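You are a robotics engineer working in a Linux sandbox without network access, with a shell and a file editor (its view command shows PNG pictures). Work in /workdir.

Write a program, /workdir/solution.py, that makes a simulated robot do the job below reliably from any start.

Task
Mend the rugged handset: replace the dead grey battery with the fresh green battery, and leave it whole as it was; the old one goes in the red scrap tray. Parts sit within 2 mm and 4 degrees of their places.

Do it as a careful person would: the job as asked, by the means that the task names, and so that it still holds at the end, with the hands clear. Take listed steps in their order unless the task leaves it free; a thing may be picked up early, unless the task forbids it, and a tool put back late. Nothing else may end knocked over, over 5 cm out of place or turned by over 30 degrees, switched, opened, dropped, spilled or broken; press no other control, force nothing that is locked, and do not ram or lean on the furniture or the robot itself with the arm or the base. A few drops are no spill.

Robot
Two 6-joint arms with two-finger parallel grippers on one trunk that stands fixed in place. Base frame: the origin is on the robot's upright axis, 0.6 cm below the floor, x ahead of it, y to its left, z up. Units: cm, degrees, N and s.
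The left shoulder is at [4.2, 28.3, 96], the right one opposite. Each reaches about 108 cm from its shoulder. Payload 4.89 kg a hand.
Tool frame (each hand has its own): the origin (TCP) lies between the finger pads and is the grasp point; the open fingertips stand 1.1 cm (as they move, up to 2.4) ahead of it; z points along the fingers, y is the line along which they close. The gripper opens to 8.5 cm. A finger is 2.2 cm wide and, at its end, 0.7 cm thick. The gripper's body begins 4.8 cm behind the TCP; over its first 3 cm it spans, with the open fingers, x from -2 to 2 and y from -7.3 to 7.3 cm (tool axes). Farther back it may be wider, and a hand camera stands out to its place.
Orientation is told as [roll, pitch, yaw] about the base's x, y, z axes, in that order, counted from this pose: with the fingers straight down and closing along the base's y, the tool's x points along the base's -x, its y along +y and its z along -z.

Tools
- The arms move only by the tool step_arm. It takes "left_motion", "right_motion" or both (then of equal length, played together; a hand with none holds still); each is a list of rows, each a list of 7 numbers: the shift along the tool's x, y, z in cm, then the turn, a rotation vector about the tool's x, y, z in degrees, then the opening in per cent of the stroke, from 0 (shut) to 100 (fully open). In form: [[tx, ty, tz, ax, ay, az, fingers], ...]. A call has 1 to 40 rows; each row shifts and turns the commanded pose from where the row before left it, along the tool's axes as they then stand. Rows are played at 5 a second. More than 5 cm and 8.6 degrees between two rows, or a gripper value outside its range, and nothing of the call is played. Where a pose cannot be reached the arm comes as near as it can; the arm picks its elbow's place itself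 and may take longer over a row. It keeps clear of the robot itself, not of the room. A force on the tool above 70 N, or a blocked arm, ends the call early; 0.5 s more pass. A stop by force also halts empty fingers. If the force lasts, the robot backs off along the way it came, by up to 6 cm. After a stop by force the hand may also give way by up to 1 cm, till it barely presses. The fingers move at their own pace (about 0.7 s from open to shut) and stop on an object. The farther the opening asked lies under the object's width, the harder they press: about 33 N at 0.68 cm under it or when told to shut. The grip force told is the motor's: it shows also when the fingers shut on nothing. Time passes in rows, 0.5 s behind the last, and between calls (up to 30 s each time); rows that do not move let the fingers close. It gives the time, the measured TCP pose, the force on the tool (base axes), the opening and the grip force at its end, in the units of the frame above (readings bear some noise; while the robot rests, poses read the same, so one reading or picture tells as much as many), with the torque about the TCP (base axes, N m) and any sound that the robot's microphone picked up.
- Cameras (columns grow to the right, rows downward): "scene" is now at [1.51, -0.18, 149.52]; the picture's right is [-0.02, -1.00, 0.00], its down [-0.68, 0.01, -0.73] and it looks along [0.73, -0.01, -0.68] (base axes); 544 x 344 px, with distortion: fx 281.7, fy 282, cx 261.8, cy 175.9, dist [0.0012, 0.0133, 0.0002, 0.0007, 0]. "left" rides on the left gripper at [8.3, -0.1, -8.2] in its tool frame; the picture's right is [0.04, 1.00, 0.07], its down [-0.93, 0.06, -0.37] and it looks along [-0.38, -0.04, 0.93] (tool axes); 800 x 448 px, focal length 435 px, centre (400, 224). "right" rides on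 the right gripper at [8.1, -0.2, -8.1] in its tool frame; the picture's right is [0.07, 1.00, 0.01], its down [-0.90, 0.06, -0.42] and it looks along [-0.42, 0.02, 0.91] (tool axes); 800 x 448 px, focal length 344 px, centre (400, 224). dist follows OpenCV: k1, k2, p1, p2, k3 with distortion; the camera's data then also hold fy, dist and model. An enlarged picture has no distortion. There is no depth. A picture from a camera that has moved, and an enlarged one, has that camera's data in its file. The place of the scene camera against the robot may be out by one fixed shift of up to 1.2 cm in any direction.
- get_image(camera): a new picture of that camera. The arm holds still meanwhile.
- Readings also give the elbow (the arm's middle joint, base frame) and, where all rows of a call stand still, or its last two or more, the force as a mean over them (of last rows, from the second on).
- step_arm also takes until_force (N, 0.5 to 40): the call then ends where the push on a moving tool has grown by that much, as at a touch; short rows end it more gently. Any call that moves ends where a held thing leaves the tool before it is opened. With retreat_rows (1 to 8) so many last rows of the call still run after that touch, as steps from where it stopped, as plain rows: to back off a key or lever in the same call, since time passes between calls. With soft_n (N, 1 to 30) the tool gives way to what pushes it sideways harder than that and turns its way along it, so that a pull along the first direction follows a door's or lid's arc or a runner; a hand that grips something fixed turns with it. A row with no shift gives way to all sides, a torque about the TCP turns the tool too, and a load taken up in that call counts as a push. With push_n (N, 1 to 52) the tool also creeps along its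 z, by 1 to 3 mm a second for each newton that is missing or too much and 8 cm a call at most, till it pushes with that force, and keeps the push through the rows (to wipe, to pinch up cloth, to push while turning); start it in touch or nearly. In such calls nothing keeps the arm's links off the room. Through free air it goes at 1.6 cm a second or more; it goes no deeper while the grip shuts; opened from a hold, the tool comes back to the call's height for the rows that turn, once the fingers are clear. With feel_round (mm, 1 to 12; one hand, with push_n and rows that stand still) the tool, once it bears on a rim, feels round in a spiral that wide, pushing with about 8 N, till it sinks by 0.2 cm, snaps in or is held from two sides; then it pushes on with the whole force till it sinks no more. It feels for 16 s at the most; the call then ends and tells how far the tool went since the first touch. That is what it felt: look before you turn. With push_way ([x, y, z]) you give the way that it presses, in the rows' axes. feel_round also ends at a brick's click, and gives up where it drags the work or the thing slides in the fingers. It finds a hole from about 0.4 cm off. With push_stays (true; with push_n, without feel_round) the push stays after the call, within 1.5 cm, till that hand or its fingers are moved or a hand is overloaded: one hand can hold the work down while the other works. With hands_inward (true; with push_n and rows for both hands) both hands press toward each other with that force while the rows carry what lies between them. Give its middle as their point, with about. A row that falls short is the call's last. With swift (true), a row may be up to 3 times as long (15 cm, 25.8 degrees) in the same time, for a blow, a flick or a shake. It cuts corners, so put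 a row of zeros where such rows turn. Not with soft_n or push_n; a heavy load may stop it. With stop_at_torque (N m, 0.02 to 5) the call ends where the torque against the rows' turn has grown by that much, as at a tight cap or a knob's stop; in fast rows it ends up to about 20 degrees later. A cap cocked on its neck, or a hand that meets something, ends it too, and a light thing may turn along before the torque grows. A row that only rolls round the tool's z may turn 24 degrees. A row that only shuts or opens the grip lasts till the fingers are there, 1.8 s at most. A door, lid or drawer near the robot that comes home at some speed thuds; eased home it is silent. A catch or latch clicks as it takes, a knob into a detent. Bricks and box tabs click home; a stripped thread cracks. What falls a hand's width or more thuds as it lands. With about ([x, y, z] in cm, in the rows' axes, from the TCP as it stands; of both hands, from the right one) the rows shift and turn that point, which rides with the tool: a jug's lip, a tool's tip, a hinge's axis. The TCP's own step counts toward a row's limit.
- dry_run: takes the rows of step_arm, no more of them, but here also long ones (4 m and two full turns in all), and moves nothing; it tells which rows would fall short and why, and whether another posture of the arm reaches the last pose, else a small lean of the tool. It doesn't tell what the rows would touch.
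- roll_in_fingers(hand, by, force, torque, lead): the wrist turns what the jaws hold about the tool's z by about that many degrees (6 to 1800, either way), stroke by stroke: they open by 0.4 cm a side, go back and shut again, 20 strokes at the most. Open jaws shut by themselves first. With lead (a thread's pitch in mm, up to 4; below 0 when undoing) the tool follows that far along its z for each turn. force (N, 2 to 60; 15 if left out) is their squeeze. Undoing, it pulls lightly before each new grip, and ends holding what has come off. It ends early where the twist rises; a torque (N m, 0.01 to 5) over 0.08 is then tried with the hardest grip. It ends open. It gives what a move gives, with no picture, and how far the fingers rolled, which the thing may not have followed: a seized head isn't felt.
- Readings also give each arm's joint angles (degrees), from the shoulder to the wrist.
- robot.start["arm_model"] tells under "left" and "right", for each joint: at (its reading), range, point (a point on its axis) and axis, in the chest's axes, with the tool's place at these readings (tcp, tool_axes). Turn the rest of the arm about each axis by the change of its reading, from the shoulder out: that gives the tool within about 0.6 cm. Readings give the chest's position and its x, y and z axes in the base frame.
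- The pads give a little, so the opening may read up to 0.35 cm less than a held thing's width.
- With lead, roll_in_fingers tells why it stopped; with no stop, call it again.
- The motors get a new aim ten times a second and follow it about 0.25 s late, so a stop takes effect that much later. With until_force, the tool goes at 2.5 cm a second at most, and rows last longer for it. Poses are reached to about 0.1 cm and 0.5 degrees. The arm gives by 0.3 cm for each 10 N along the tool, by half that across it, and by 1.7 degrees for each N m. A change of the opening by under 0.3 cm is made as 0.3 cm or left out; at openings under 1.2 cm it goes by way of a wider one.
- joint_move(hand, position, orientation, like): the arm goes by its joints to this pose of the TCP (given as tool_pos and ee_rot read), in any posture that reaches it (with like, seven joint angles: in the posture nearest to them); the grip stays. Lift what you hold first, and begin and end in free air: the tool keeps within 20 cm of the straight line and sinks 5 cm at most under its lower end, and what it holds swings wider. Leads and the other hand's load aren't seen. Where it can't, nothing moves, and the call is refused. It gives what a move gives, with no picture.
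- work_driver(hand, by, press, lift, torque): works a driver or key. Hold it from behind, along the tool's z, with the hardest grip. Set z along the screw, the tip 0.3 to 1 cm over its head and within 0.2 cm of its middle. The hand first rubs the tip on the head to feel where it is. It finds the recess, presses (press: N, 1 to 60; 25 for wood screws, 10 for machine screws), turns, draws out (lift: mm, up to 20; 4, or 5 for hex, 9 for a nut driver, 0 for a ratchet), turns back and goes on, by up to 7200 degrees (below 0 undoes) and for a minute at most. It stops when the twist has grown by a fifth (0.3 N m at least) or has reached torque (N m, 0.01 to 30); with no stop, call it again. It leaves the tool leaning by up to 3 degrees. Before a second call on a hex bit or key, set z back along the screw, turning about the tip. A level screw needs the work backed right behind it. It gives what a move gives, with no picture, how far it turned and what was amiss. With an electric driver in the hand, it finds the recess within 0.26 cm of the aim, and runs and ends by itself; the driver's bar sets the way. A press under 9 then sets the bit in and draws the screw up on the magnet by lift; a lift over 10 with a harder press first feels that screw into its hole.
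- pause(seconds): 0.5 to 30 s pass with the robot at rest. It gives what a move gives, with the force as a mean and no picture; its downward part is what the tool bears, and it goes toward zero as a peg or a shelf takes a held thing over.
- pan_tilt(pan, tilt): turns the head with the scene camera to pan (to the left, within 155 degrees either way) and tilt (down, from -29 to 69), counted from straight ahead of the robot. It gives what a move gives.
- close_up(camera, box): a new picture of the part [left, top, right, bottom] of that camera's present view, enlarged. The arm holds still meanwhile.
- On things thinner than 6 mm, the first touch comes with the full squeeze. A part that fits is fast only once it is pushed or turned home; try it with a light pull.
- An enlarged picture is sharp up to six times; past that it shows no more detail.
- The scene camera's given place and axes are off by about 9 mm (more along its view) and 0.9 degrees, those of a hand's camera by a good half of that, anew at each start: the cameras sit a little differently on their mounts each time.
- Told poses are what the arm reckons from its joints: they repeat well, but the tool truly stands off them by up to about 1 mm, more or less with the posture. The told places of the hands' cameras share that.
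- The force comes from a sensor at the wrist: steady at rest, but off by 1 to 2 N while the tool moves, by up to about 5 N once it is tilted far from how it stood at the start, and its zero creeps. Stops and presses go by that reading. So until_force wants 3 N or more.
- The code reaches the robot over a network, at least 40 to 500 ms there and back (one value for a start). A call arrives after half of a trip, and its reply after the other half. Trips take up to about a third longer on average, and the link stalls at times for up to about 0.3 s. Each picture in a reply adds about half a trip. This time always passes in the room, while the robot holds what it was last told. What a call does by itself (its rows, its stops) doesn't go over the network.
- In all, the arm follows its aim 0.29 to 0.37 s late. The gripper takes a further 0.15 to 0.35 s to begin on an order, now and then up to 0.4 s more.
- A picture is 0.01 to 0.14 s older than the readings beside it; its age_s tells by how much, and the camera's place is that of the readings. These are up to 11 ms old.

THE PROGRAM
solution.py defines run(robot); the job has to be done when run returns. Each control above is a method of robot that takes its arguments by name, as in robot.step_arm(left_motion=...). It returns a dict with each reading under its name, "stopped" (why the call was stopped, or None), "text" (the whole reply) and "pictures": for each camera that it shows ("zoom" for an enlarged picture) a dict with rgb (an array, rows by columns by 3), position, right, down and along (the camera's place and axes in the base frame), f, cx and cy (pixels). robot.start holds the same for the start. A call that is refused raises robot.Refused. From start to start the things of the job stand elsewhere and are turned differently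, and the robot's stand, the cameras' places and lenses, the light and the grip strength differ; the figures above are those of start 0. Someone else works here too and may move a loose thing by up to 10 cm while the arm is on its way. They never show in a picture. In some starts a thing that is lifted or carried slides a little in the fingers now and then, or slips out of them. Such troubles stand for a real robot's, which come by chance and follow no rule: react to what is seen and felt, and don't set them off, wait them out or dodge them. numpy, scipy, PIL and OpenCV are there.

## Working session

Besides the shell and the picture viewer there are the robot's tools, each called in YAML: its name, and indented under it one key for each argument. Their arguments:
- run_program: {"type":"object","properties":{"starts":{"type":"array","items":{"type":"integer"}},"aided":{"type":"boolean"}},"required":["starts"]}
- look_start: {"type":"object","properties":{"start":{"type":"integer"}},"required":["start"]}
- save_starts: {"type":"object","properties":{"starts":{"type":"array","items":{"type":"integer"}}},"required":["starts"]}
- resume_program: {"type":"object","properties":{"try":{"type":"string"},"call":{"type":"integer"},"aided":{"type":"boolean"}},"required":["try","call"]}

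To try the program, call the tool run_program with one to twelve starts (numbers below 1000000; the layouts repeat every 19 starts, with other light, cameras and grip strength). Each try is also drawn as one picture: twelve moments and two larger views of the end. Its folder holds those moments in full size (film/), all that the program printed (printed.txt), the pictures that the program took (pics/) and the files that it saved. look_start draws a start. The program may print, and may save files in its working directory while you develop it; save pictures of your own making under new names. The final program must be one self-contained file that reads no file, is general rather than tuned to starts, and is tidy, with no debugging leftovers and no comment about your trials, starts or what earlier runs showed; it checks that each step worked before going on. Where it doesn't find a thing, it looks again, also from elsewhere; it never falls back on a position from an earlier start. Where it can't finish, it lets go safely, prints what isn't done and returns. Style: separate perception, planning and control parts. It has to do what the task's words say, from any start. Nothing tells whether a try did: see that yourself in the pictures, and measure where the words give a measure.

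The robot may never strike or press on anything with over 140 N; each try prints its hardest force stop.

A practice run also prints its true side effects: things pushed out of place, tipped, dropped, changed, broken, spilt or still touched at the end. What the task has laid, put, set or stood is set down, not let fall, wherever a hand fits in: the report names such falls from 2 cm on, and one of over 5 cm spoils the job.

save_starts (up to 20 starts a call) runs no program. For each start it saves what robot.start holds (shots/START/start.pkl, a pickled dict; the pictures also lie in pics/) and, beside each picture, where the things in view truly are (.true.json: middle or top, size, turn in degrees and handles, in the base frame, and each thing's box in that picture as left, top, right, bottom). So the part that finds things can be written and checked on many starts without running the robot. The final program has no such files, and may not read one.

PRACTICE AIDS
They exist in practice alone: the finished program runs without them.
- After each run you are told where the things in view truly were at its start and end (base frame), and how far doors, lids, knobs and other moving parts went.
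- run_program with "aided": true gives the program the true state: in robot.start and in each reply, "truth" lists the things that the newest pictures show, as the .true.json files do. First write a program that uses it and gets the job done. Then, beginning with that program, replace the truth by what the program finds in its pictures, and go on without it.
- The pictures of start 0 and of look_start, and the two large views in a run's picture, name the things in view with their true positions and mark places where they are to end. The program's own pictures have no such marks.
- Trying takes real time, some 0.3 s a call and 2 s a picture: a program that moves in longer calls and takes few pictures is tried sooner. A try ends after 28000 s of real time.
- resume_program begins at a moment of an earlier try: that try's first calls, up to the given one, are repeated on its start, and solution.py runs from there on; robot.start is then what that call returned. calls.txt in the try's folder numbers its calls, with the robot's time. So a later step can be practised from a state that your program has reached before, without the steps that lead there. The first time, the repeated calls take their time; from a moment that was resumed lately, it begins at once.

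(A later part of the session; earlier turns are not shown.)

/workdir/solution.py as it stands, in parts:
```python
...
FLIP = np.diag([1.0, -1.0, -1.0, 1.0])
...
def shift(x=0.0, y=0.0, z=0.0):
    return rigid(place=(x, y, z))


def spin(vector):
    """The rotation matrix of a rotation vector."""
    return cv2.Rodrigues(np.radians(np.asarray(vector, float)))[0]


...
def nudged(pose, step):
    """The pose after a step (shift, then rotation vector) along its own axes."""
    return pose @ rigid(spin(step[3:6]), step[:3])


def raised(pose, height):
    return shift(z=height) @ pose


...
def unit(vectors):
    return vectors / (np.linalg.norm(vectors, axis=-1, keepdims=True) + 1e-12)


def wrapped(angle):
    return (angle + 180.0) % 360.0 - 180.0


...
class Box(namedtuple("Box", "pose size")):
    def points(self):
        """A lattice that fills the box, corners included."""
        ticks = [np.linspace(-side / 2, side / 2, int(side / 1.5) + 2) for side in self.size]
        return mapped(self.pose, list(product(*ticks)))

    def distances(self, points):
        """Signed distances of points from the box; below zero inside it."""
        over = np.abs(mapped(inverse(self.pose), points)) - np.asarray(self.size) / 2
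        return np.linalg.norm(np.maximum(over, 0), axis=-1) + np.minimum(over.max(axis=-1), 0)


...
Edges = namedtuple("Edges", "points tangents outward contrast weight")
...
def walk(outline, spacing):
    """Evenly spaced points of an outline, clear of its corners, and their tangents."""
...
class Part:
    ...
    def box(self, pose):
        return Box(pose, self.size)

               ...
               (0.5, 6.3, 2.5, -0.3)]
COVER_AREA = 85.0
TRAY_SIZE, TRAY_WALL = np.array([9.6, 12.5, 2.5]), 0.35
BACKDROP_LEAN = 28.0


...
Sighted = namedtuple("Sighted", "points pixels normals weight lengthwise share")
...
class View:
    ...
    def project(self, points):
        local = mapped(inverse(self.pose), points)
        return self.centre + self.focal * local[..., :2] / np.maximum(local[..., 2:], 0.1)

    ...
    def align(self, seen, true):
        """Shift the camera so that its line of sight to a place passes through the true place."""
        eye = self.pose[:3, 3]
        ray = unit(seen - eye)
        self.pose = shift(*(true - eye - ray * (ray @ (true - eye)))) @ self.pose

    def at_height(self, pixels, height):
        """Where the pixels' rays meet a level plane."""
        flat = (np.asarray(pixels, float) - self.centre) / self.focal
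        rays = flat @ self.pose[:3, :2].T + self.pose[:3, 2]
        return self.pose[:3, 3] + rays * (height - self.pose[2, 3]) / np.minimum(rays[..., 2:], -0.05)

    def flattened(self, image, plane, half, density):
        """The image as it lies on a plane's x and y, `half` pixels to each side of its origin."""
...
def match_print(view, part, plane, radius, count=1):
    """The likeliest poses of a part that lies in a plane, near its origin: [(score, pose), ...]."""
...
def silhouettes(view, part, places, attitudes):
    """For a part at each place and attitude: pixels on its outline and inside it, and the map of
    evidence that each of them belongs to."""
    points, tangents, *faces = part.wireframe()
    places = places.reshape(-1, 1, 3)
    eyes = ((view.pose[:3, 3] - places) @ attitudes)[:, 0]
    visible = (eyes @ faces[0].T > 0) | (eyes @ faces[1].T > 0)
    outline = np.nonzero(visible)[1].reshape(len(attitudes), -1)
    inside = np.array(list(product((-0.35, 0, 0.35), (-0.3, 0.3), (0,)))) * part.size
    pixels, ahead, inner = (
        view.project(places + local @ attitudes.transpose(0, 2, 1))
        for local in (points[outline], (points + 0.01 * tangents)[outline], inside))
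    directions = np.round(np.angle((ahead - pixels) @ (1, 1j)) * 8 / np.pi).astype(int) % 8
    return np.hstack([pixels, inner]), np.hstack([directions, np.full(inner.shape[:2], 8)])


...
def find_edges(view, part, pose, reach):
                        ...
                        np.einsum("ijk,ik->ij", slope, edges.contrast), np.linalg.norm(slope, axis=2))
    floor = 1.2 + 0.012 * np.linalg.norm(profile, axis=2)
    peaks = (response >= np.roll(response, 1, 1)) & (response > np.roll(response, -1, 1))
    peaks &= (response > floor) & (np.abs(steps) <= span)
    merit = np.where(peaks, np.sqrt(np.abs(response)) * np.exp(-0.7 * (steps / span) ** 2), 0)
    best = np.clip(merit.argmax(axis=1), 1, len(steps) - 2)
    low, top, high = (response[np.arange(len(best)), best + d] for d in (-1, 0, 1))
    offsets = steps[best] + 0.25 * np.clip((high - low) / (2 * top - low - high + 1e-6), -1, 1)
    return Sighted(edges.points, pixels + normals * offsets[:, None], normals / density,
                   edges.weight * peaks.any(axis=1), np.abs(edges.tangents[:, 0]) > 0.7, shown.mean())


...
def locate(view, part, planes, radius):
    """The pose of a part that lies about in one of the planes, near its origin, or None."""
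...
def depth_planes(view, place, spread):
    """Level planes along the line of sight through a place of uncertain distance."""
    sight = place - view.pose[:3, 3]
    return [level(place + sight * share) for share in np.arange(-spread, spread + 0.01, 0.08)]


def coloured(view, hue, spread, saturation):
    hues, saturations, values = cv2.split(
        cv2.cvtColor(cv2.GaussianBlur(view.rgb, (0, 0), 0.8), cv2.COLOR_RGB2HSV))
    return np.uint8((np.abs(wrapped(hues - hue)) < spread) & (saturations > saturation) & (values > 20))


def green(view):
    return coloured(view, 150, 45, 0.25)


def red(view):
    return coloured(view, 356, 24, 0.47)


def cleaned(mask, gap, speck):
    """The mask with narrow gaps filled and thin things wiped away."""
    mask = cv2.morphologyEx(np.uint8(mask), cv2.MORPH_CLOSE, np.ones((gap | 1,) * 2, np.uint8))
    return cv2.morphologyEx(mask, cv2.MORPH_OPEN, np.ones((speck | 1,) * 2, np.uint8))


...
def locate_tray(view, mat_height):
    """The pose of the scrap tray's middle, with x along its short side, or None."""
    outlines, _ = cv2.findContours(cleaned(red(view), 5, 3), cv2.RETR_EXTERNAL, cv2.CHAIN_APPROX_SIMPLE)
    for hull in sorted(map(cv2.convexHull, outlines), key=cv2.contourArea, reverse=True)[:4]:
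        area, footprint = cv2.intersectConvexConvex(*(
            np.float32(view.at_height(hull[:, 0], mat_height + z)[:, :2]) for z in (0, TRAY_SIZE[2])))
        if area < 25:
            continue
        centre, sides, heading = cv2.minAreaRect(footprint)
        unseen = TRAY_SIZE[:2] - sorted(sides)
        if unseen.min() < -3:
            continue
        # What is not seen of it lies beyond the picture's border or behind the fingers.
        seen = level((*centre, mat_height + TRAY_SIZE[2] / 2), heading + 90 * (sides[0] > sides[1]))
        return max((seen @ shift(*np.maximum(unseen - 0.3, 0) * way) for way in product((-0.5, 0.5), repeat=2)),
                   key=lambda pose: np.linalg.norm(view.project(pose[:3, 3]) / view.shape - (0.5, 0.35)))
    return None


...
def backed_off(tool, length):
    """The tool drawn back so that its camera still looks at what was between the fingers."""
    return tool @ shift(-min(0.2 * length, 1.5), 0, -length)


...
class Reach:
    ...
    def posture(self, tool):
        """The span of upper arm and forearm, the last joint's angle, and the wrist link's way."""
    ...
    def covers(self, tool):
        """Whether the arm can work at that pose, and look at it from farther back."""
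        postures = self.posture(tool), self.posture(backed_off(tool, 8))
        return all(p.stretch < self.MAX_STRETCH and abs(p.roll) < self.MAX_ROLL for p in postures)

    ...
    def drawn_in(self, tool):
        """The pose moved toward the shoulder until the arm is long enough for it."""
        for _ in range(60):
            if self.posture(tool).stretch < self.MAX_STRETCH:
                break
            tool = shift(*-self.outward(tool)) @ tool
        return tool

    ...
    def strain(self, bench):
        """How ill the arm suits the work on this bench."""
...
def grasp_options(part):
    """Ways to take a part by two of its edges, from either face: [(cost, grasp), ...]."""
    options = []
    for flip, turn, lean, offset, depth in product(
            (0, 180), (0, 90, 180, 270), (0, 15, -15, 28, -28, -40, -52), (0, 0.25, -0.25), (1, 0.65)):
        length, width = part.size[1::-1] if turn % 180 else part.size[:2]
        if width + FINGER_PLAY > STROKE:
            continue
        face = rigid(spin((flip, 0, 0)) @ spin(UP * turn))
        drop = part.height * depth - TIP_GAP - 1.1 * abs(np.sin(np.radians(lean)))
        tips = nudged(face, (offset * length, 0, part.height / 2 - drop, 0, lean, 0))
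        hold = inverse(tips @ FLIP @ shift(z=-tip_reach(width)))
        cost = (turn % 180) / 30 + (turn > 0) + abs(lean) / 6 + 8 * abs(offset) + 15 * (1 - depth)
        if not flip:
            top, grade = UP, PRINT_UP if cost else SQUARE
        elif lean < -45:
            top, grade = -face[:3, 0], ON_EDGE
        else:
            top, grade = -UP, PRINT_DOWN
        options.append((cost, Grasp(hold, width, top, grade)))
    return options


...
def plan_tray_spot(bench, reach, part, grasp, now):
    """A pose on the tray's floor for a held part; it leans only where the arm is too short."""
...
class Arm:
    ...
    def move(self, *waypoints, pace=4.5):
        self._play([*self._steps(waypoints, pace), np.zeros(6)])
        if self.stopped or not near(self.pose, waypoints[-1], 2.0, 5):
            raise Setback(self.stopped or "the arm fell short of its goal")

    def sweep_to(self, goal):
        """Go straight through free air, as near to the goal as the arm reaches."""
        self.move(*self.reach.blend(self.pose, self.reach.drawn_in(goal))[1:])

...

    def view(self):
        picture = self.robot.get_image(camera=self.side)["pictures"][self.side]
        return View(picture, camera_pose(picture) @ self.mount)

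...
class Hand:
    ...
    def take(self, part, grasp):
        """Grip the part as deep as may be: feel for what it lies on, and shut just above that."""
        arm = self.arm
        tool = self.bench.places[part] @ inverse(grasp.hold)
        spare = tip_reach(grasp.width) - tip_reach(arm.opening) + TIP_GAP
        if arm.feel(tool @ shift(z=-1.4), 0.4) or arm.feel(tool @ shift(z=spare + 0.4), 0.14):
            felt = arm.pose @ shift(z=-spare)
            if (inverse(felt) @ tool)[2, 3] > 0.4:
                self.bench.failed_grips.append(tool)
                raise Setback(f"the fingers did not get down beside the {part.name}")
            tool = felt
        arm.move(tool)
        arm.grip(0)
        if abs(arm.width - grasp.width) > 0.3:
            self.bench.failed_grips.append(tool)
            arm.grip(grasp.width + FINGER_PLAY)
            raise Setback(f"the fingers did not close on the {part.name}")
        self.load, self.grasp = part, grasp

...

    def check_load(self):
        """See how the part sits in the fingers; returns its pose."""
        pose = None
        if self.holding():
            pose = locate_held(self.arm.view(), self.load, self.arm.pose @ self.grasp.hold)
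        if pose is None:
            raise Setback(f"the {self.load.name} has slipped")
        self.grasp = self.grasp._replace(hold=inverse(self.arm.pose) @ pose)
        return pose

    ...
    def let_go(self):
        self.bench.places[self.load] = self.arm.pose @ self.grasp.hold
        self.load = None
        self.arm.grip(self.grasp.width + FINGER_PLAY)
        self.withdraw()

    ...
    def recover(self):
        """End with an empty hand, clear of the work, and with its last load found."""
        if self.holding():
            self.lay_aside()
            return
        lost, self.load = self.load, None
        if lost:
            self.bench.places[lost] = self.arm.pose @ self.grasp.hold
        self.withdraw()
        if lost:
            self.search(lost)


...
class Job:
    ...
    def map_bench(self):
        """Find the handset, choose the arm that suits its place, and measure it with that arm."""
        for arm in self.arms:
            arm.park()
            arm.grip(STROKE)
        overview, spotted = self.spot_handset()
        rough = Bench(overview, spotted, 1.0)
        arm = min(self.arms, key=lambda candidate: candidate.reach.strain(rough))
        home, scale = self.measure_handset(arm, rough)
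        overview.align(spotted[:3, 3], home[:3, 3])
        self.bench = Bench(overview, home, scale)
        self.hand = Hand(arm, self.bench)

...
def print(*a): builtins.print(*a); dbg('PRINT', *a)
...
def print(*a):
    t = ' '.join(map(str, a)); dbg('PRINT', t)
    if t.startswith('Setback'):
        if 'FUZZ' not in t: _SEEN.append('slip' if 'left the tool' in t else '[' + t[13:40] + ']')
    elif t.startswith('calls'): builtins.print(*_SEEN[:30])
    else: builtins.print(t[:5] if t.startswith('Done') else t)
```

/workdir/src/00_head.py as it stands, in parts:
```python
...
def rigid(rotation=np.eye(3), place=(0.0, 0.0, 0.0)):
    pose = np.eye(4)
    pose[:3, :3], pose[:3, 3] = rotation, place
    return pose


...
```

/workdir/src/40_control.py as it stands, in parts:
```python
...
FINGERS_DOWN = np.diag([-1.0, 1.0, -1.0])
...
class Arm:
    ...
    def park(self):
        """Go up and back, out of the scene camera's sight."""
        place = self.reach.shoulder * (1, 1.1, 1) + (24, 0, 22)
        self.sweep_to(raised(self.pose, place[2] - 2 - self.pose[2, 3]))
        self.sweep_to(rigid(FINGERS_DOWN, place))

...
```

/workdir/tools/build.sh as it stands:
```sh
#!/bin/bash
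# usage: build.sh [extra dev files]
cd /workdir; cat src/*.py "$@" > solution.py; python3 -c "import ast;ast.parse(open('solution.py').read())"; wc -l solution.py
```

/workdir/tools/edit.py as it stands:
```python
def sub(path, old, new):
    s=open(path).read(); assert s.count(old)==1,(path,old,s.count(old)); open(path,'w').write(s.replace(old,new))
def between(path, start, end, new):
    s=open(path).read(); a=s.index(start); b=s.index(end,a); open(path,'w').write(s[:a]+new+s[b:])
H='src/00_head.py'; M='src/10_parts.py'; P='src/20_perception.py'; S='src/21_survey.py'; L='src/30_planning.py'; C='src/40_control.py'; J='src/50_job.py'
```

View /workdir/tmp/sheet.png

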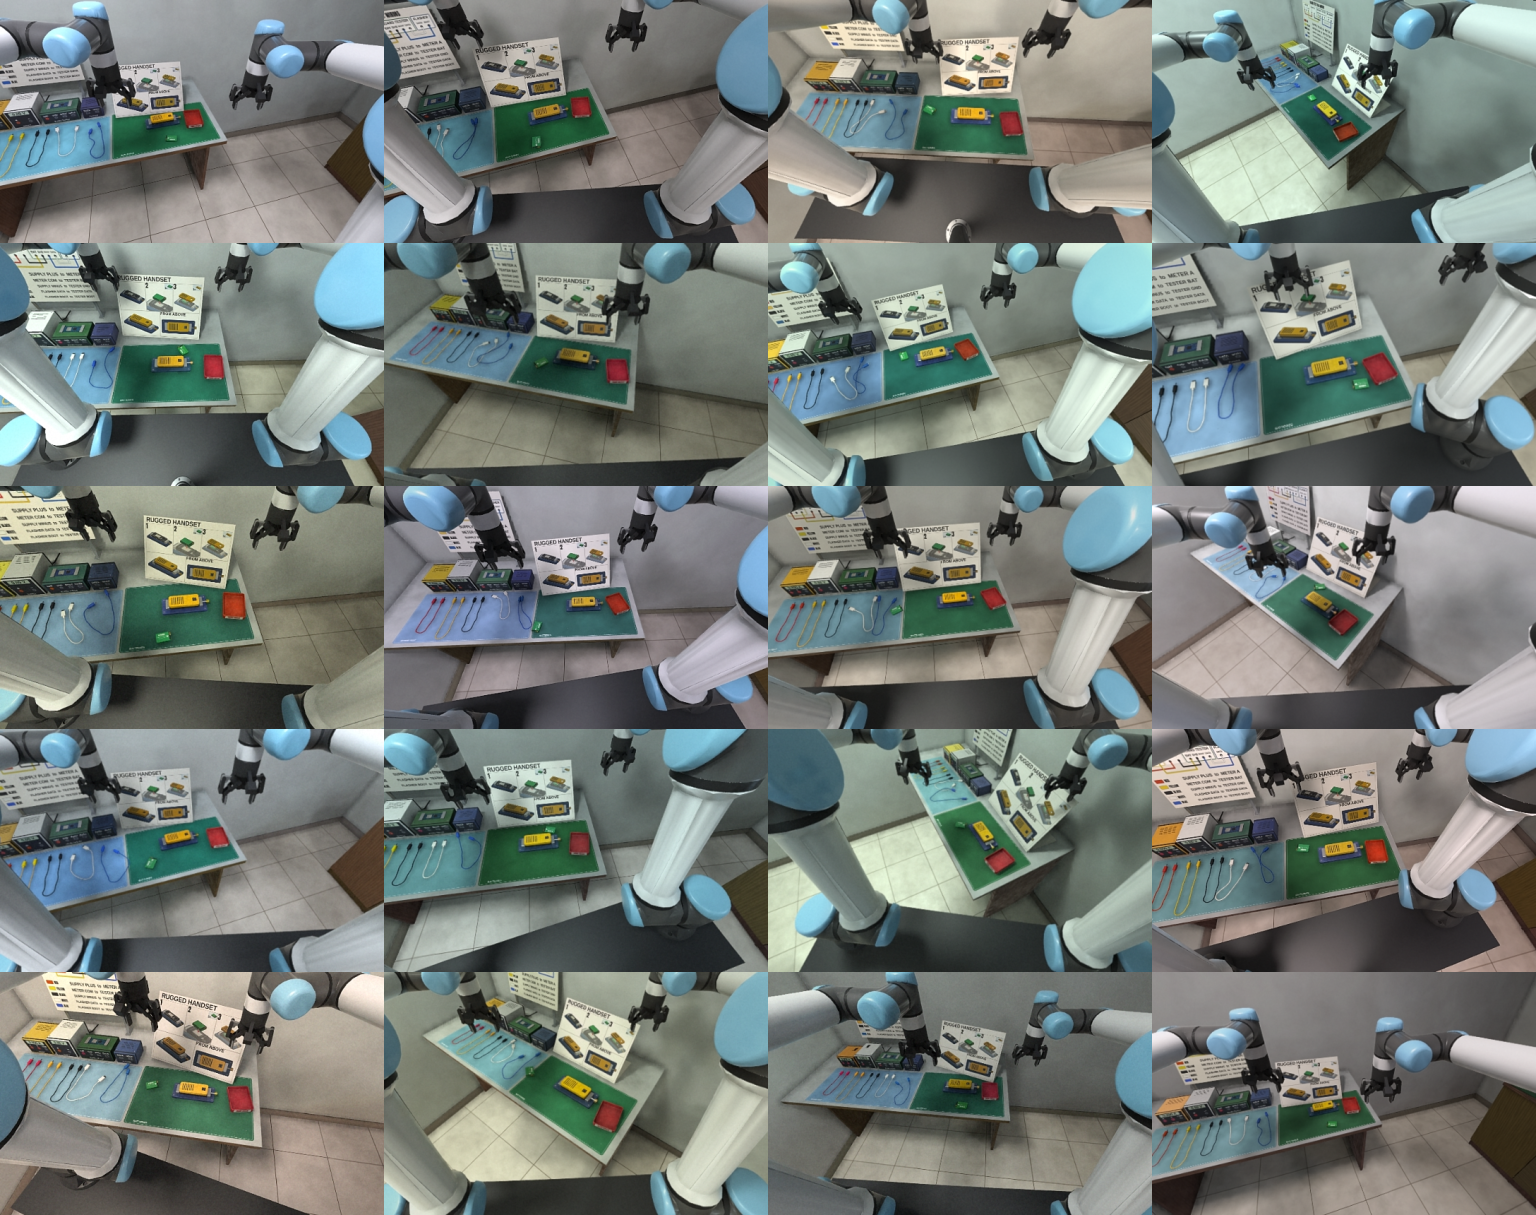

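```bash
cd /workdir && cp -r src tmp/src_v3 && python3 - <<'E'
exec(open('tools/edit.py').read())
sub(J,"""        arm = min(self.arms, key=lambda candidate: candidate.reach.strain(rough))
""","""        arm, idle = sorted(self.arms, key=lambda candidate: candidate.reach.strain(rough))
        idle.make_room()
""")
sub(C,"""    def view(self):
        picture = self.robot.get_image(camera=self.side)""","""    def make_room(self):
        \"\"\"Rise from the parked pose, so that the other arm's wrist can pass below.\"\"\"
        self.sweep_to(raised(self.pose, 22))

    def view(self):
        picture = self.robot.get_image(camera=self.side)""")
E
grep -n "fuzz\|Stopped" runs/019_start29/printed.txt; tail -30 runs/019_start29/solution.py | head -40; cat dev/fuzz2.py
```

```text
5:Stopped: the cover is out of reach. Not done: take the cover off; put the dead battery in the scrap tray; lay the fresh battery in the handset; put the cover back on.
FUZZ = {'dead battery': 0, 'fresh battery': 0, 'cover': 4}
_carry = Hand.carry
_rng = []
def carry(hand, goal):
    b, arm, part = hand.bench, hand.arm, hand.load
    if not _rng: _rng.append(np.random.default_rng(int(b.home[0, 3] * 1000)))
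    rng = _rng[0]
    to_mat = traceback.extract_stack()[-2].name == 'lay_aside'
    if FUZZ[part.name] <= 0 or to_mat: return _carry(hand, goal)
    FUZZ[part.name] -= 1
    for _ in range(200):
        kind = rng.random()
        if kind < .5: frame, x, y = b.home, rng.uniform(-9, 11), rng.choice([-1, 1]) * rng.uniform(2, 4)
        elif kind < .7: frame, x, y = b.home, rng.choice([-1, 1]) * rng.uniform(7, 12), rng.uniform(-3, 3)
        elif kind < .85: frame, x, y = b.home, rng.uniform(-6, 6), rng.uniform(-2, 2)
        else: frame, x, y = b.tray, np.sign((b.home[:3, 3] - b.tray[:3, 3]) @ b.tray[:3, 0]) * rng.uniform(2.5, 7), rng.uniform(-4, 4)
        now = arm.pose @ hand.grasp.hold
        flat = turned(now, swing(now[:3, 2] * np.sign(-hand.grasp.hold[2, 2]), UP))
        flat = turned(flat, UP * (heading_of(b.home) - heading_of(flat) + rng.normal() * 40))
        spot = rigid(flat[:3, :3], (*mapped(frame, (x, y, 0))[:2], b.mat.height + rng.uniform(5.5, 7)))
        if arm.reach.covers(spot @ inverse(hand.grasp.hold)): break
    _carry(hand, spot)
    arm.grip(min(hand.grasp.width + 1.5, STROKE))
    arm.robot.pause(seconds=0.5)
    raise Setback('FUZZ drop ' + part.name)
Hand.carry = carry
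_search = Hand.search
def search(hand, part):
    _search(hand, part); print('found tilt %.0f' % tilt_of(hand.bench.places[part]))
Hand.search = search


# ---- deliberate drops in the middle of the real job
FUZZ = {'dead battery': 2, 'fresh battery': 3, 'cover': 0}
_carry = Hand.carry
_rng = []
def carry(hand, goal):
    b, arm, part = hand.bench, hand.arm, hand.load
    if not _rng: _rng.append(np.random.default_rng(int(b.home[0, 3] * 1000)))
    rng = _rng[0]
    to_mat = traceback.extract_stack()[-2].name == 'lay_aside'
    if FUZZ[part.name] <= 0 or to_mat: return _carry(hand, goal)
    FUZZ[part.name] -= 1
    for _ in range(200):
        kind = rng.random()
        if kind < .5: frame, x, y = b.home, rng.uniform(-9, 11), rng.choice([-1, 1]) * rng.uniform(2, 4)
        elif kind < .7: frame, x, y = b.home, rng.choice([-1, 1]) * rng.uniform(7, 12), rng.uniform(-3, 3)
        elif kind < .85 or part is b.fresh: frame, x, y = b.home, rng.uniform(-6, 6), rng.uniform(-2, 2)
        else: frame, x, y = b.tray, np.sign((b.home[:3, 3] - b.tray[:3, 3]) @ b.tray[:3, 0]) * rng.uniform(2.5, 7), rng.uniform(-4, 4)
        now = arm.pose @ hand.grasp.hold
        flat = turned(now, swing(now[:3, 2] * np.sign(-hand.grasp.hold[2, 2]), UP))
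        flat = turned(flat, UP * (heading_of(b.home) - heading_of(flat) + rng.normal() * 40))
        spot = rigid(flat[:3, :3], (*mapped(frame, (x, y, 0))[:2], b.mat.height + rng.uniform(4.5, 6)))
        if arm.reach.covers(spot @ inverse(hand.grasp.hold)): break
    _carry(hand, spot)
    arm.grip(min(hand.grasp.width + 1.5, STROKE))
    arm.robot.pause(seconds=0.5)
    raise Setback('FUZZ drop ' + part.name)
Hand.carry = carry
_search = Hand.search
def search(hand, part):
    _search(hand, part); _SEEN.append('%s%.0f' % (part.name[0], tilt_of(hand.bench.places[part]))); dbg('PRINT found', _SEEN[-1])
Hand.search = search
_SEEN = []
def print(*a):
    t = ' '.join(map(str, a)); dbg('PRINT', t)
    if t.startswith('Setback'):
        if 'FUZZ' not in t: _SEEN.append('slip' if 'left the tool' in t else '[' + t[13:40] + ']')
    elif t.startswith('calls'): builtins.print(*_SEEN[:30])
    else: builtins.print(t[:5] if t.startswith('Done') else t)
```

```bash
cd /workdir && cp tmp/src_v3/*.py src/ && python3 - <<'E'
exec(open('tools/edit.py').read())
between(C,"    def park(self):","    def view(self):",'''    def park(self):
        """Go up and back, out of the scene camera's sight and the other arm's way."""
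        shoulder = self.reach.shoulder
        self.sweep_to(raised(self.pose, max(shoulder[2] + 20 - self.pose[2, 3], 0)))
        self.sweep_to(rigid(FINGERS_DOWN, shoulder * (1, 1.1, 1) + (24, 0, 42)))

''')
E
tools/build.sh dev/trace.py dev/fuzz2.py; awk 'length>100 {print FILENAME":"FNR": "$0}' src/*.py
```

```text
1663 solution.py
src/20_perception.py:54:         return self.pose[:3, 3] + rays * (height - self.pose[2, 3]) / np.minimum(rays[..., 2:], -0.05)
src/20_perception.py:59:         lens = np.array([[self.focal, 0, self.centre[0]], [0, self.focal, self.centre[1]], [0, 0, 1]])
src/20_perception.py:202:         edges.append(Edges(*(field[part.corners.outward @ unit(eye) > -0.5] for field in part.corners)))
src/20_perception.py:229:                         np.einsum("ijk,ik->ij", slope, edges.contrast), np.linalg.norm(slope, axis=2))
src/20_perception.py:238:                    edges.weight * peaks.any(axis=1), np.abs(edges.tangents[:, 0]) > 0.7, shown.mean())
src/20_perception.py:282:     """Draw a guessed pose onto the edges of pictures, each of which may be a little out of place."""
src/21_survey.py:10:     return np.uint8((np.abs(wrapped(hues - hue)) < spread) & (saturations > saturation) & (values > 20))
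src/21_survey.py:30:     _, _, stats, centres = cv2.connectedComponentsWithStats(cleaned(coloured(view, 48, 22, 0.45), 3, 1))
src/21_survey.py:44:     outlines, _ = cv2.findContours(cleaned(red(view), 5, 3), cv2.RETR_EXTERNAL, cv2.CHAIN_APPROX_SIMPLE)
src/21_survey.py:47:             np.float32(view.at_height(hull[:, 0], mat_height + z)[:, :2]) for z in (0, TRAY_SIZE[2])))
src/21_survey.py:56:         return max((seen @ shift(*np.maximum(unseen - 0.3, 0) * way) for way in product((-0.5, 0.5), repeat=2)),
src/21_survey.py:57:                    key=lambda pose: np.linalg.norm(view.project(pose[:3, 3]) / view.shape - (0.5, 0.35)))
src/21_survey.py:71:         rgb, greenery, colourful = (view.flattened(image, plane, self.HALF, self.DENSITY) for image in (
src/21_survey.py:99:         return [Box(nudged(self.plane, (x, y - 0.5, 0, -BACKDROP_LEAN, 0, 0)) @ shift(0, 10, 17), (3, 20, 34))
src/30_planning.py:26:     profile = [(0, 0), (0.4, 0), (0.8, 0), (0.8, 0.9), (0.9, 1.8), (1.6, 2.6), (2.5, 4.0), (3.1, 5.5), (3.1, 7.0)]
src/30_planning.py:62:         bearing = np.arctan2(wrist[1], wrist[0]) + np.arcsin(self.sidestep / max(np.hypot(*wrist[:2]), 14))
src/30_planning.py:72:         return np.concatenate([outer + ball, outer - self.WRIST_LINK * self.posture(tool).link + ball])
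src/30_planning.py:95:         return [rigid(start[:3, :3] @ spin(rest * t) @ spin(roll * t), (start + (goal - start) * t)[:3, 3])
src/30_planning.py:101:         misses = 100 * (not self.covers(tools[0])) + 20 * sum(not self.covers(tool) for tool in tools)
src/30_planning.py:124:         (score, pose), = match_print(overview, self.fresh, raised(self.mat.plane, self.fresh.height / 2), 42)
src/30_planning.py:138:         return Box(self.tray, TRAY_SIZE + (0, 0, 0.4)).distances(part.box(self.places[part]).points()).max() < 0
src/30_planning.py:166:         return [raised(pose, height - pose[2, 3]) for pose, height in zip(poses, maximum_filter1d(heights, 3))]
src/30_planning.py:173:             (0, 180), (0, 90, 180, 270), (0, 15, -15, 28, -28, -40, -52), (0, 0.25, -0.25), (1, 0.65)):
src/40_control.py:63:             steps += [np.r_[spin(-turn * k / count) @ way[:3, 3], turn] / count for k in range(count)]
src/40_control.py:271:         self.arm.move(self.arm.pose @ shift(z=-2.5), self.arm.reach.drawn_in(backed_off(self.arm.pose, 8)), pace=2)
src/40_control.py:276:         spot = plan_spot(self.bench, self.arm.reach, part, self.grasp, self.arm.pose @ self.grasp.hold)
src/40_control.py:289:             return plan_tray_spot(bench, self.arm.reach, part, self.grasp, self.arm.pose @ self.grasp.hold)
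src/50_job.py:58:             pose = locate(view, cover, [pose, *depth_planes(view, pose[:3, 3], 0.16 if views else 0.32)],
```

run_program:
  starts: [53,14]
  aided: true

```text
start 53: the program ran to its end; ended at 552 s after 279 calls; force stops 0; side effects: none; picture: runs/023_start53/film.png
truly, at the start (base frame, cm): fresh green battery middle [52.5, 6.0, 73.7], turned 70.0 degrees; yellow battery cover middle [45.0, -11.6, 77.3], turned -95.0 degrees; cell tray top [40.2, -29.3, 73.6], turned -101.0 degrees; red scrap tray middle [40.2, -29.3, 74.5], turned -101.0 degrees; blue plug middle [57.0, 24.4, 73.9], turned -142.0 degrees; blue lead middle [46.8, 26.0, 73.4]; blue plug middle [58.6, 31.0, 73.9], turned -64.0 degrees; leaflet middle [68.7, -17.1, 86.8], turned -90.0 degrees; white plug middle [49.4, 34.4, 73.7], turned -116.0 degrees; white plug middle [53.8, 41.4, 73.7], turned -97.0 degrees
truly, at the end (base frame, cm): fresh green battery middle [45.1, -10.3, 77.1], turned -95.0 degrees; yellow battery cover middle [45.0, -11.6, 77.3], turned -95.0 degrees; dead grey battery middle [40.1, -29.4, 74.1], turned -11.0 degrees; cell tray top [40.1, -29.4, 73.6], turned -101.0 degrees
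Done:
slip d0 d12 d12 f0 f42 f0

start 14: the program ran to its end; ended at 630 s after 305 calls; force stops 0; side effects: none; picture: runs/023_start14/film.png
truly, at the start (base frame, cm): fresh green battery middle [67.8, 11.6, 74.8], turned -93.0 degrees; yellow battery cover middle [61.7, -1.4, 78.2], turned -146.0 degrees; cell tray top [45.9, -11.1, 74.7], turned -139.0 degrees; leaflet middle [78.3, -23.1, 88.6], turned -150.0 degrees; red scrap tray middle [45.9, -11.1, 75.6], turned -139.0 degrees; blue lead middle [92.6, 28.0, 74.6]; blue plug middle [91.5, 12.7, 75.0], turned -175.0 degrees
truly, at the end (base frame, cm): fresh green battery middle [62.8, -0.7, 78.0], turned -146.0 degrees; yellow battery cover middle [61.7, -1.4, 78.2], turned -146.0 degrees; dead grey battery middle [45.9, -11.1, 75.2], turned -139.0 degrees; cell tray top [45.9, -11.1, 74.7], turned -139.0 degrees
Done:
d28 d180 f35 slip f36 f14 f23
```

```bash
cd /workdir && python3 - <<'E'
exec(open('tools/edit.py').read())
# ---- perception
sub(P,"""        return self.pose[:3, 3] + rays * (height - self.pose[2, 3]) / np.minimum(rays[..., 2:], -0.05)
""","""        eye = self.pose[:3, 3]
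        return eye + rays * (height - eye[2]) / np.minimum(rays[..., 2:], -0.05)
""")
sub(P,"""        lens = np.array([[self.focal, 0, self.centre[0]], [0, self.focal, self.centre[1]], [0, 0, 1]])
""","""        lens = np.column_stack([(self.focal, 0, 0), (0, self.focal, 0), (*self.centre, 1)])
""")
sub(P,"""        edges.append(Edges(*(field[part.corners.outward @ unit(eye) > -0.5] for field in part.corners)))
""","""        unhidden = part.corners.outward @ unit(eye) > -0.5
        edges.append(Edges(*(field[unhidden] for field in part.corners)))
""")
sub(P,"""                        np.einsum("ijk,ik->ij", slope, edges.contrast), np.linalg.norm(slope, axis=2))
""","""                        np.einsum("ijk,ik->ij", slope, edges.contrast),
                        np.linalg.norm(slope, axis=2))
""")
sub(P,"""    return Sighted(edges.points, pixels + normals * offsets[:, None], normals / density,
                   edges.weight * peaks.any(axis=1), np.abs(edges.tangents[:, 0]) > 0.7, shown.mean())
""","""    lengthwise = np.abs(edges.tangents[:, 0]) > 0.7
    return Sighted(edges.points, pixels + normals * offsets[:, None], normals / density,
                   edges.weight * peaks.any(axis=1), lengthwise, shown.mean())
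""")
sub(P,'''"""Draw a guessed pose onto the edges of pictures, each of which may be a little out of place."""''','''"""Draw a guessed pose onto the edges of pictures, each of which may be slightly shifted."""''')
sub(P,'''    """For a part at each place and attitude: pixels on its outline and inside it, and the map of
    evidence that each of them belongs to."""''','''    """For a part at each place and attitude: pixels on its visible edges and inside it, and the
    map of evidence that each of them belongs to."""''')
# ---- survey
sub(S,"""    return np.uint8((np.abs(wrapped(hues - hue)) < spread) & (saturations > saturation) & (values > 20))
""","""    vivid = (saturations > saturation) & (values > 20)
    return np.uint8(vivid & (np.abs(wrapped(hues - hue)) < spread))
""")
sub(S,"""def cleaned(mask""","""def yellow(view):
    return coloured(view, 48, 22, 0.45)


def cleaned(mask""")
sub(S,"cleaned(coloured(view, 48, 22, 0.45), 3, 1)","cleaned(yellow(view), 3, 1)")
sub(S,"""    outlines, _ = cv2.findContours(cleaned(red(view), 5, 3), cv2.RETR_EXTERNAL, cv2.CHAIN_APPROX_SIMPLE)
""","""    mask = cleaned(red(view), 5, 3)
    outlines, _ = cv2.findContours(mask, cv2.RETR_EXTERNAL, cv2.CHAIN_APPROX_SIMPLE)
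""")
sub(S,"""        area, footprint = cv2.intersectConvexConvex(*(
            np.float32(view.at_height(hull[:, 0], mat_height + z)[:, :2]) for z in (0, TRAY_SIZE[2])))
""","""        foot, rim = (np.float32(view.at_height(hull[:, 0], mat_height + z)[:, :2])
                     for z in (0, TRAY_SIZE[2]))
        area, footprint = cv2.intersectConvexConvex(foot, rim)
""")
sub(S,"""        return max((seen @ shift(*np.maximum(unseen - 0.3, 0) * way) for way in product((-0.5, 0.5), repeat=2)),
                   key=lambda pose: np.linalg.norm(view.project(pose[:3, 3]) / view.shape - (0.5, 0.35)))
""","""        poses = np.array([seen @ shift(*np.maximum(unseen - 0.3, 0) * way)
                          for way in product((-0.5, 0.5), repeat=2)])
        off_centre = view.project(poses[:, :3, 3]) / view.shape - (0.5, 0.35)
        return poses[np.linalg.norm(off_centre, axis=1).argmax()]
""")
sub(S,"""        rgb, greenery, colourful = (view.flattened(image, plane, self.HALF, self.DENSITY) for image in (
            cv2.GaussianBlur(view.rgb, (0, 0), 1.0), green(view), coloured(view, 0, 180, 0.25)))
""","""        images = cv2.GaussianBlur(view.rgb, (0, 0), 1.0), green(view), coloured(view, 0, 180, 0.25)
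        rgb, greenery, colourful = (view.flattened(image, plane, self.HALF, self.DENSITY)
                                    for image in images)
""")
sub(S,"""        return [Box(nudged(self.plane, (x, y - 0.5, 0, -BACKDROP_LEAN, 0, 0)) @ shift(0, 10, 17), (3, 20, 34))
                for x, y in zip(self.ticks[::6], self.ticks[ends.argmax(axis=0)][::6])]
""","""        feet = [nudged(self.plane, (x, y - 0.5, 0, -BACKDROP_LEAN, 0, 0))
                for x, y in zip(self.ticks[::6], self.ticks[ends.argmax(axis=0)][::6])]
        return [Box(foot @ shift(0, 10, 17), (3, 20, 34)) for foot in feet]
""")
# ---- planning
sub(L,"""(1.6, 2.6), (2.5, 4.0), (3.1, 5.5), (3.1, 7.0)]""","""(1.6, 2.6), (2.5, 4.0),
               (3.1, 5.5), (3.1, 7.0)]""")
sub(L,"""        bearing = np.arctan2(wrist[1], wrist[0]) + np.arcsin(self.sidestep / max(np.hypot(*wrist[:2]), 14))
""","""        radius = max(np.hypot(*wrist[:2]), 14)
        bearing = np.arctan2(wrist[1], wrist[0]) + np.arcsin(self.sidestep / radius)
""")
sub(L,"""        return np.concatenate([outer + ball, outer - self.WRIST_LINK * self.posture(tool).link + ball])
""","""        inner = outer - self.WRIST_LINK * self.posture(tool).link
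        return np.concatenate([outer + ball, inner + ball])
""")
sub(L,"""        return [rigid(start[:3, :3] @ spin(rest * t) @ spin(roll * t), (start + (goal - start) * t)[:3, 3])
                for t in np.linspace(0, 1, count)]
""","""        places = np.linspace(start[:3, 3], goal[:3, 3], count)
        return [rigid(start[:3, :3] @ spin(rest * share) @ spin(roll * share), place)
                for share, place in zip(np.linspace(0, 1, count), places)]
""")
sub(L,"""        misses = 100 * (not self.covers(tools[0])) + 20 * sum(not self.covers(tool) for tool in tools)
        if bench.tray is not None:
            tools.append(bench.tray @ FLIP)
        return misses + max(abs(self.posture(tool).stretch - 50) for tool in tools)
""","""        missed = [not self.covers(tool) for tool in tools]
        if bench.tray is not None:
            tools.append(bench.tray @ FLIP)
        awkwardness = max(abs(self.posture(tool).stretch - 50) for tool in tools)
        return 100 * missed[0] + 20 * sum(missed) + awkwardness
""")
sub(L,"""        (score, pose), = match_print(overview, self.fresh, raised(self.mat.plane, self.fresh.height / 2), 42)
""","""        on_mat = raised(self.mat.plane, self.fresh.height / 2)
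        (score, pose), = match_print(overview, self.fresh, on_mat, 42)
""")
sub(L,"""        return Box(self.tray, TRAY_SIZE + (0, 0, 0.4)).distances(part.box(self.places[part]).points()).max() < 0
""","""        hollow = Box(self.tray, TRAY_SIZE + (0, 0, 0.4))
        return hollow.distances(part.box(self.places[part]).points()).max() < 0
""")
sub(L,"""        return [raised(pose, height - pose[2, 3]) for pose, height in zip(poses, maximum_filter1d(heights, 3))]
""","""        return [raised(pose, height - pose[2, 3])
                for pose, height in zip(poses, maximum_filter1d(heights, 3))]
""")
sub(L,"""    options = []
    for flip, turn, lean, offset, depth in product(
            (0, 180), (0, 90, 180, 270), (0, 15, -15, 28, -28, -40, -52), (0, 0.25, -0.25), (1, 0.65)):
""","""    options = []
    leans = (0, 15, -15, 28, -28, -40, -52)
    for flip, turn, lean, offset, depth in product(
            (0, 180), (0, 90, 180, 270), leans, (0, 0.25, -0.25), (1, 0.65)):
""")
# ---- control
sub(C,"""            steps += [np.r_[spin(-turn * k / count) @ way[:3, 3], turn] / count for k in range(count)]
""","""            steps += [np.r_[spin(-turn * k / count) @ way[:3, 3], turn] / count
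                      for k in range(count)]
""")
sub(C,"""        self.arm.move(self.arm.pose @ shift(z=-2.5), self.arm.reach.drawn_in(backed_off(self.arm.pose, 8)), pace=2)
""","""        arm = self.arm
        arm.move(arm.pose @ shift(z=-2.5), arm.reach.drawn_in(backed_off(arm.pose, 8)), pace=2)
""")
sub(C,"part, self.grasp, self.arm.pose @ self.grasp.hold)\n        self.carry","part, self.grasp, self.load_pose())\n        self.carry")
sub(C,"plan_tray_spot(bench, self.arm.reach, part, self.grasp, self.arm.pose @ self.grasp.hold)","plan_tray_spot(bench, self.arm.reach, part, self.grasp, self.load_pose())")
sub(C,"self.load, self.arm.pose @ self.grasp.hold)","self.load, self.load_pose())")
sub(C,"self.bench.places[self.load] = self.arm.pose @ self.grasp.hold","self.bench.places[self.load] = self.load_pose()")
sub(C,"self.bench.places[lost] = self.arm.pose @ self.grasp.hold","self.bench.places[lost] = self.load_pose()")
sub(C,"""    def check_load(self):""","""    def load_pose(self):
        return self.arm.pose @ self.grasp.hold

    def check_load(self):""")
# ---- job
sub(J,"""            pose = locate(view, cover, [pose, *depth_planes(view, pose[:3, 3], 0.16 if views else 0.32)],
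                          4 if views else 10)
""","""            spread, radius = (0.16, 4) if views else (0.32, 10)
            pose = locate(view, cover, [pose, *depth_planes(view, pose[:3, 3], spread)], radius)
""")
sub(M,"""COVER_AREA = 85.0
TRAY_SIZE, TRAY_WALL = np.array([9.6, 12.5, 2.5]), 0.35
BACKDROP_LEAN = 28.0
""","""
COVER_AREA = 85.0       # of yellow that the cover shows from above, in square cm
BACKDROP_LEAN = 28.0    # of the leaflet, back from the vertical
TRAY_SIZE, TRAY_WALL = np.array([9.6, 12.5, 2.5]), 0.35
""")
E
awk 'length>100 {print FILENAME":"FNR": "$0}' src/*.py; tools/build.sh; python3 - <<'E'
import ast,re,collections
src=open('/workdir/solution.py').read(); t=ast.parse(src)
names=collections.Counter(re.findall(r'[A-Za-z_][A-Za-z_0-9]*',src))
for n in ast.walk(t):
    if isinstance(n,(ast.FunctionDef,ast.ClassDef)) and names[n.name]<2: print('unused def',n.name)
    if isinstance(n,ast.Name) and isinstance(n.ctx,ast.Store) and names[n.id]<2: print('unused',n.id,n.lineno)
    if isinstance(n,ast.Attribute) and isinstance(n.ctx,ast.Store) and len(re.findall(r'\.'+n.attr+r'\b',src))<2: print('unused attr',n.attr)
    if isinstance(n,ast.FunctionDef):
        st={x.id for x in ast.walk(n) if isinstance(x,ast.Name) and isinstance(x.ctx,ast.Store)}|{a.arg for a in n.args.args}
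        ld={x.id for x in ast.walk(n) if isinstance(x,ast.Name) and isinstance(x.ctx,ast.Load)}
        for s in st-ld-{'_'}: print('unused local',n.name,s)
E
cat tools/stats.py; grep -n -B3 -A3 "^# ====" solution.py | sed -n 1,200p | grep -c .
```

```text
1576 solution.py
import sys,glob,re,collections,numpy as np
for run in sorted(sum((glob.glob('/workdir/runs/'+a+'*') for a in sys.argv[1:]),[])):
    L=open(run+'/debug.txt').read().split('\n'); ctx=''; part='cover'; low=collections.defaultdict(lambda:1); ev=[]; pull=0; press=0; side=0; cpu=0
    for i,l in enumerate(L):
        if l.startswith('>'):
            ctx=l.split()[1]
            for n in ('cover','dead','fresh'):
                if ctx in('confirm','search','take') and n in l: part=n
            if ctx in('search','search_tray'): ev.append('search:'+part)
        m=re.search(r'fit (None|<).* support (\S+) of (\d+)',l)
        if m:
            key=(part[0]+('H' if 'HOLD' in L[i+1] else 'S' if ctx=='survey' else 'W' if ctx=='search' else ''))
            if m.group(1)=='None': ev.append('none:%s:%s'%(key,m.group(2)))
            else: low[key]=min(low[key],float(m.group(2)))
        if 'SLID' in l: ev.append(re.sub(r' +',' ',l.strip()))
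        if 'Setback' in l: ev.append(('slip:'+part) if 'left the tool' in l else l[15:60])
        if 'confirm False' in l: ev.append('moved:'+part)
        if 'lower False' in l: ev.append('ride:'+part)
        m=re.search(r'F \[(.*?)\]',l)
        if m:
            f=list(map(float,m.group(1).split(','))); pull=min(pull,f[2]); press=max(press,f[2]); side=max(side,np.hypot(*f[:2]))
    print(run.split('start')[-1],' '.join('%s%.0f'%(k,100*v) for k,v in sorted(low.items())),'F %.0f %.0f %.0f'%(pull,press,side),*ev)
59
```

```bash
cd /workdir && tools/build.sh dev/trace.py
```

```text
1653 solution.py
```

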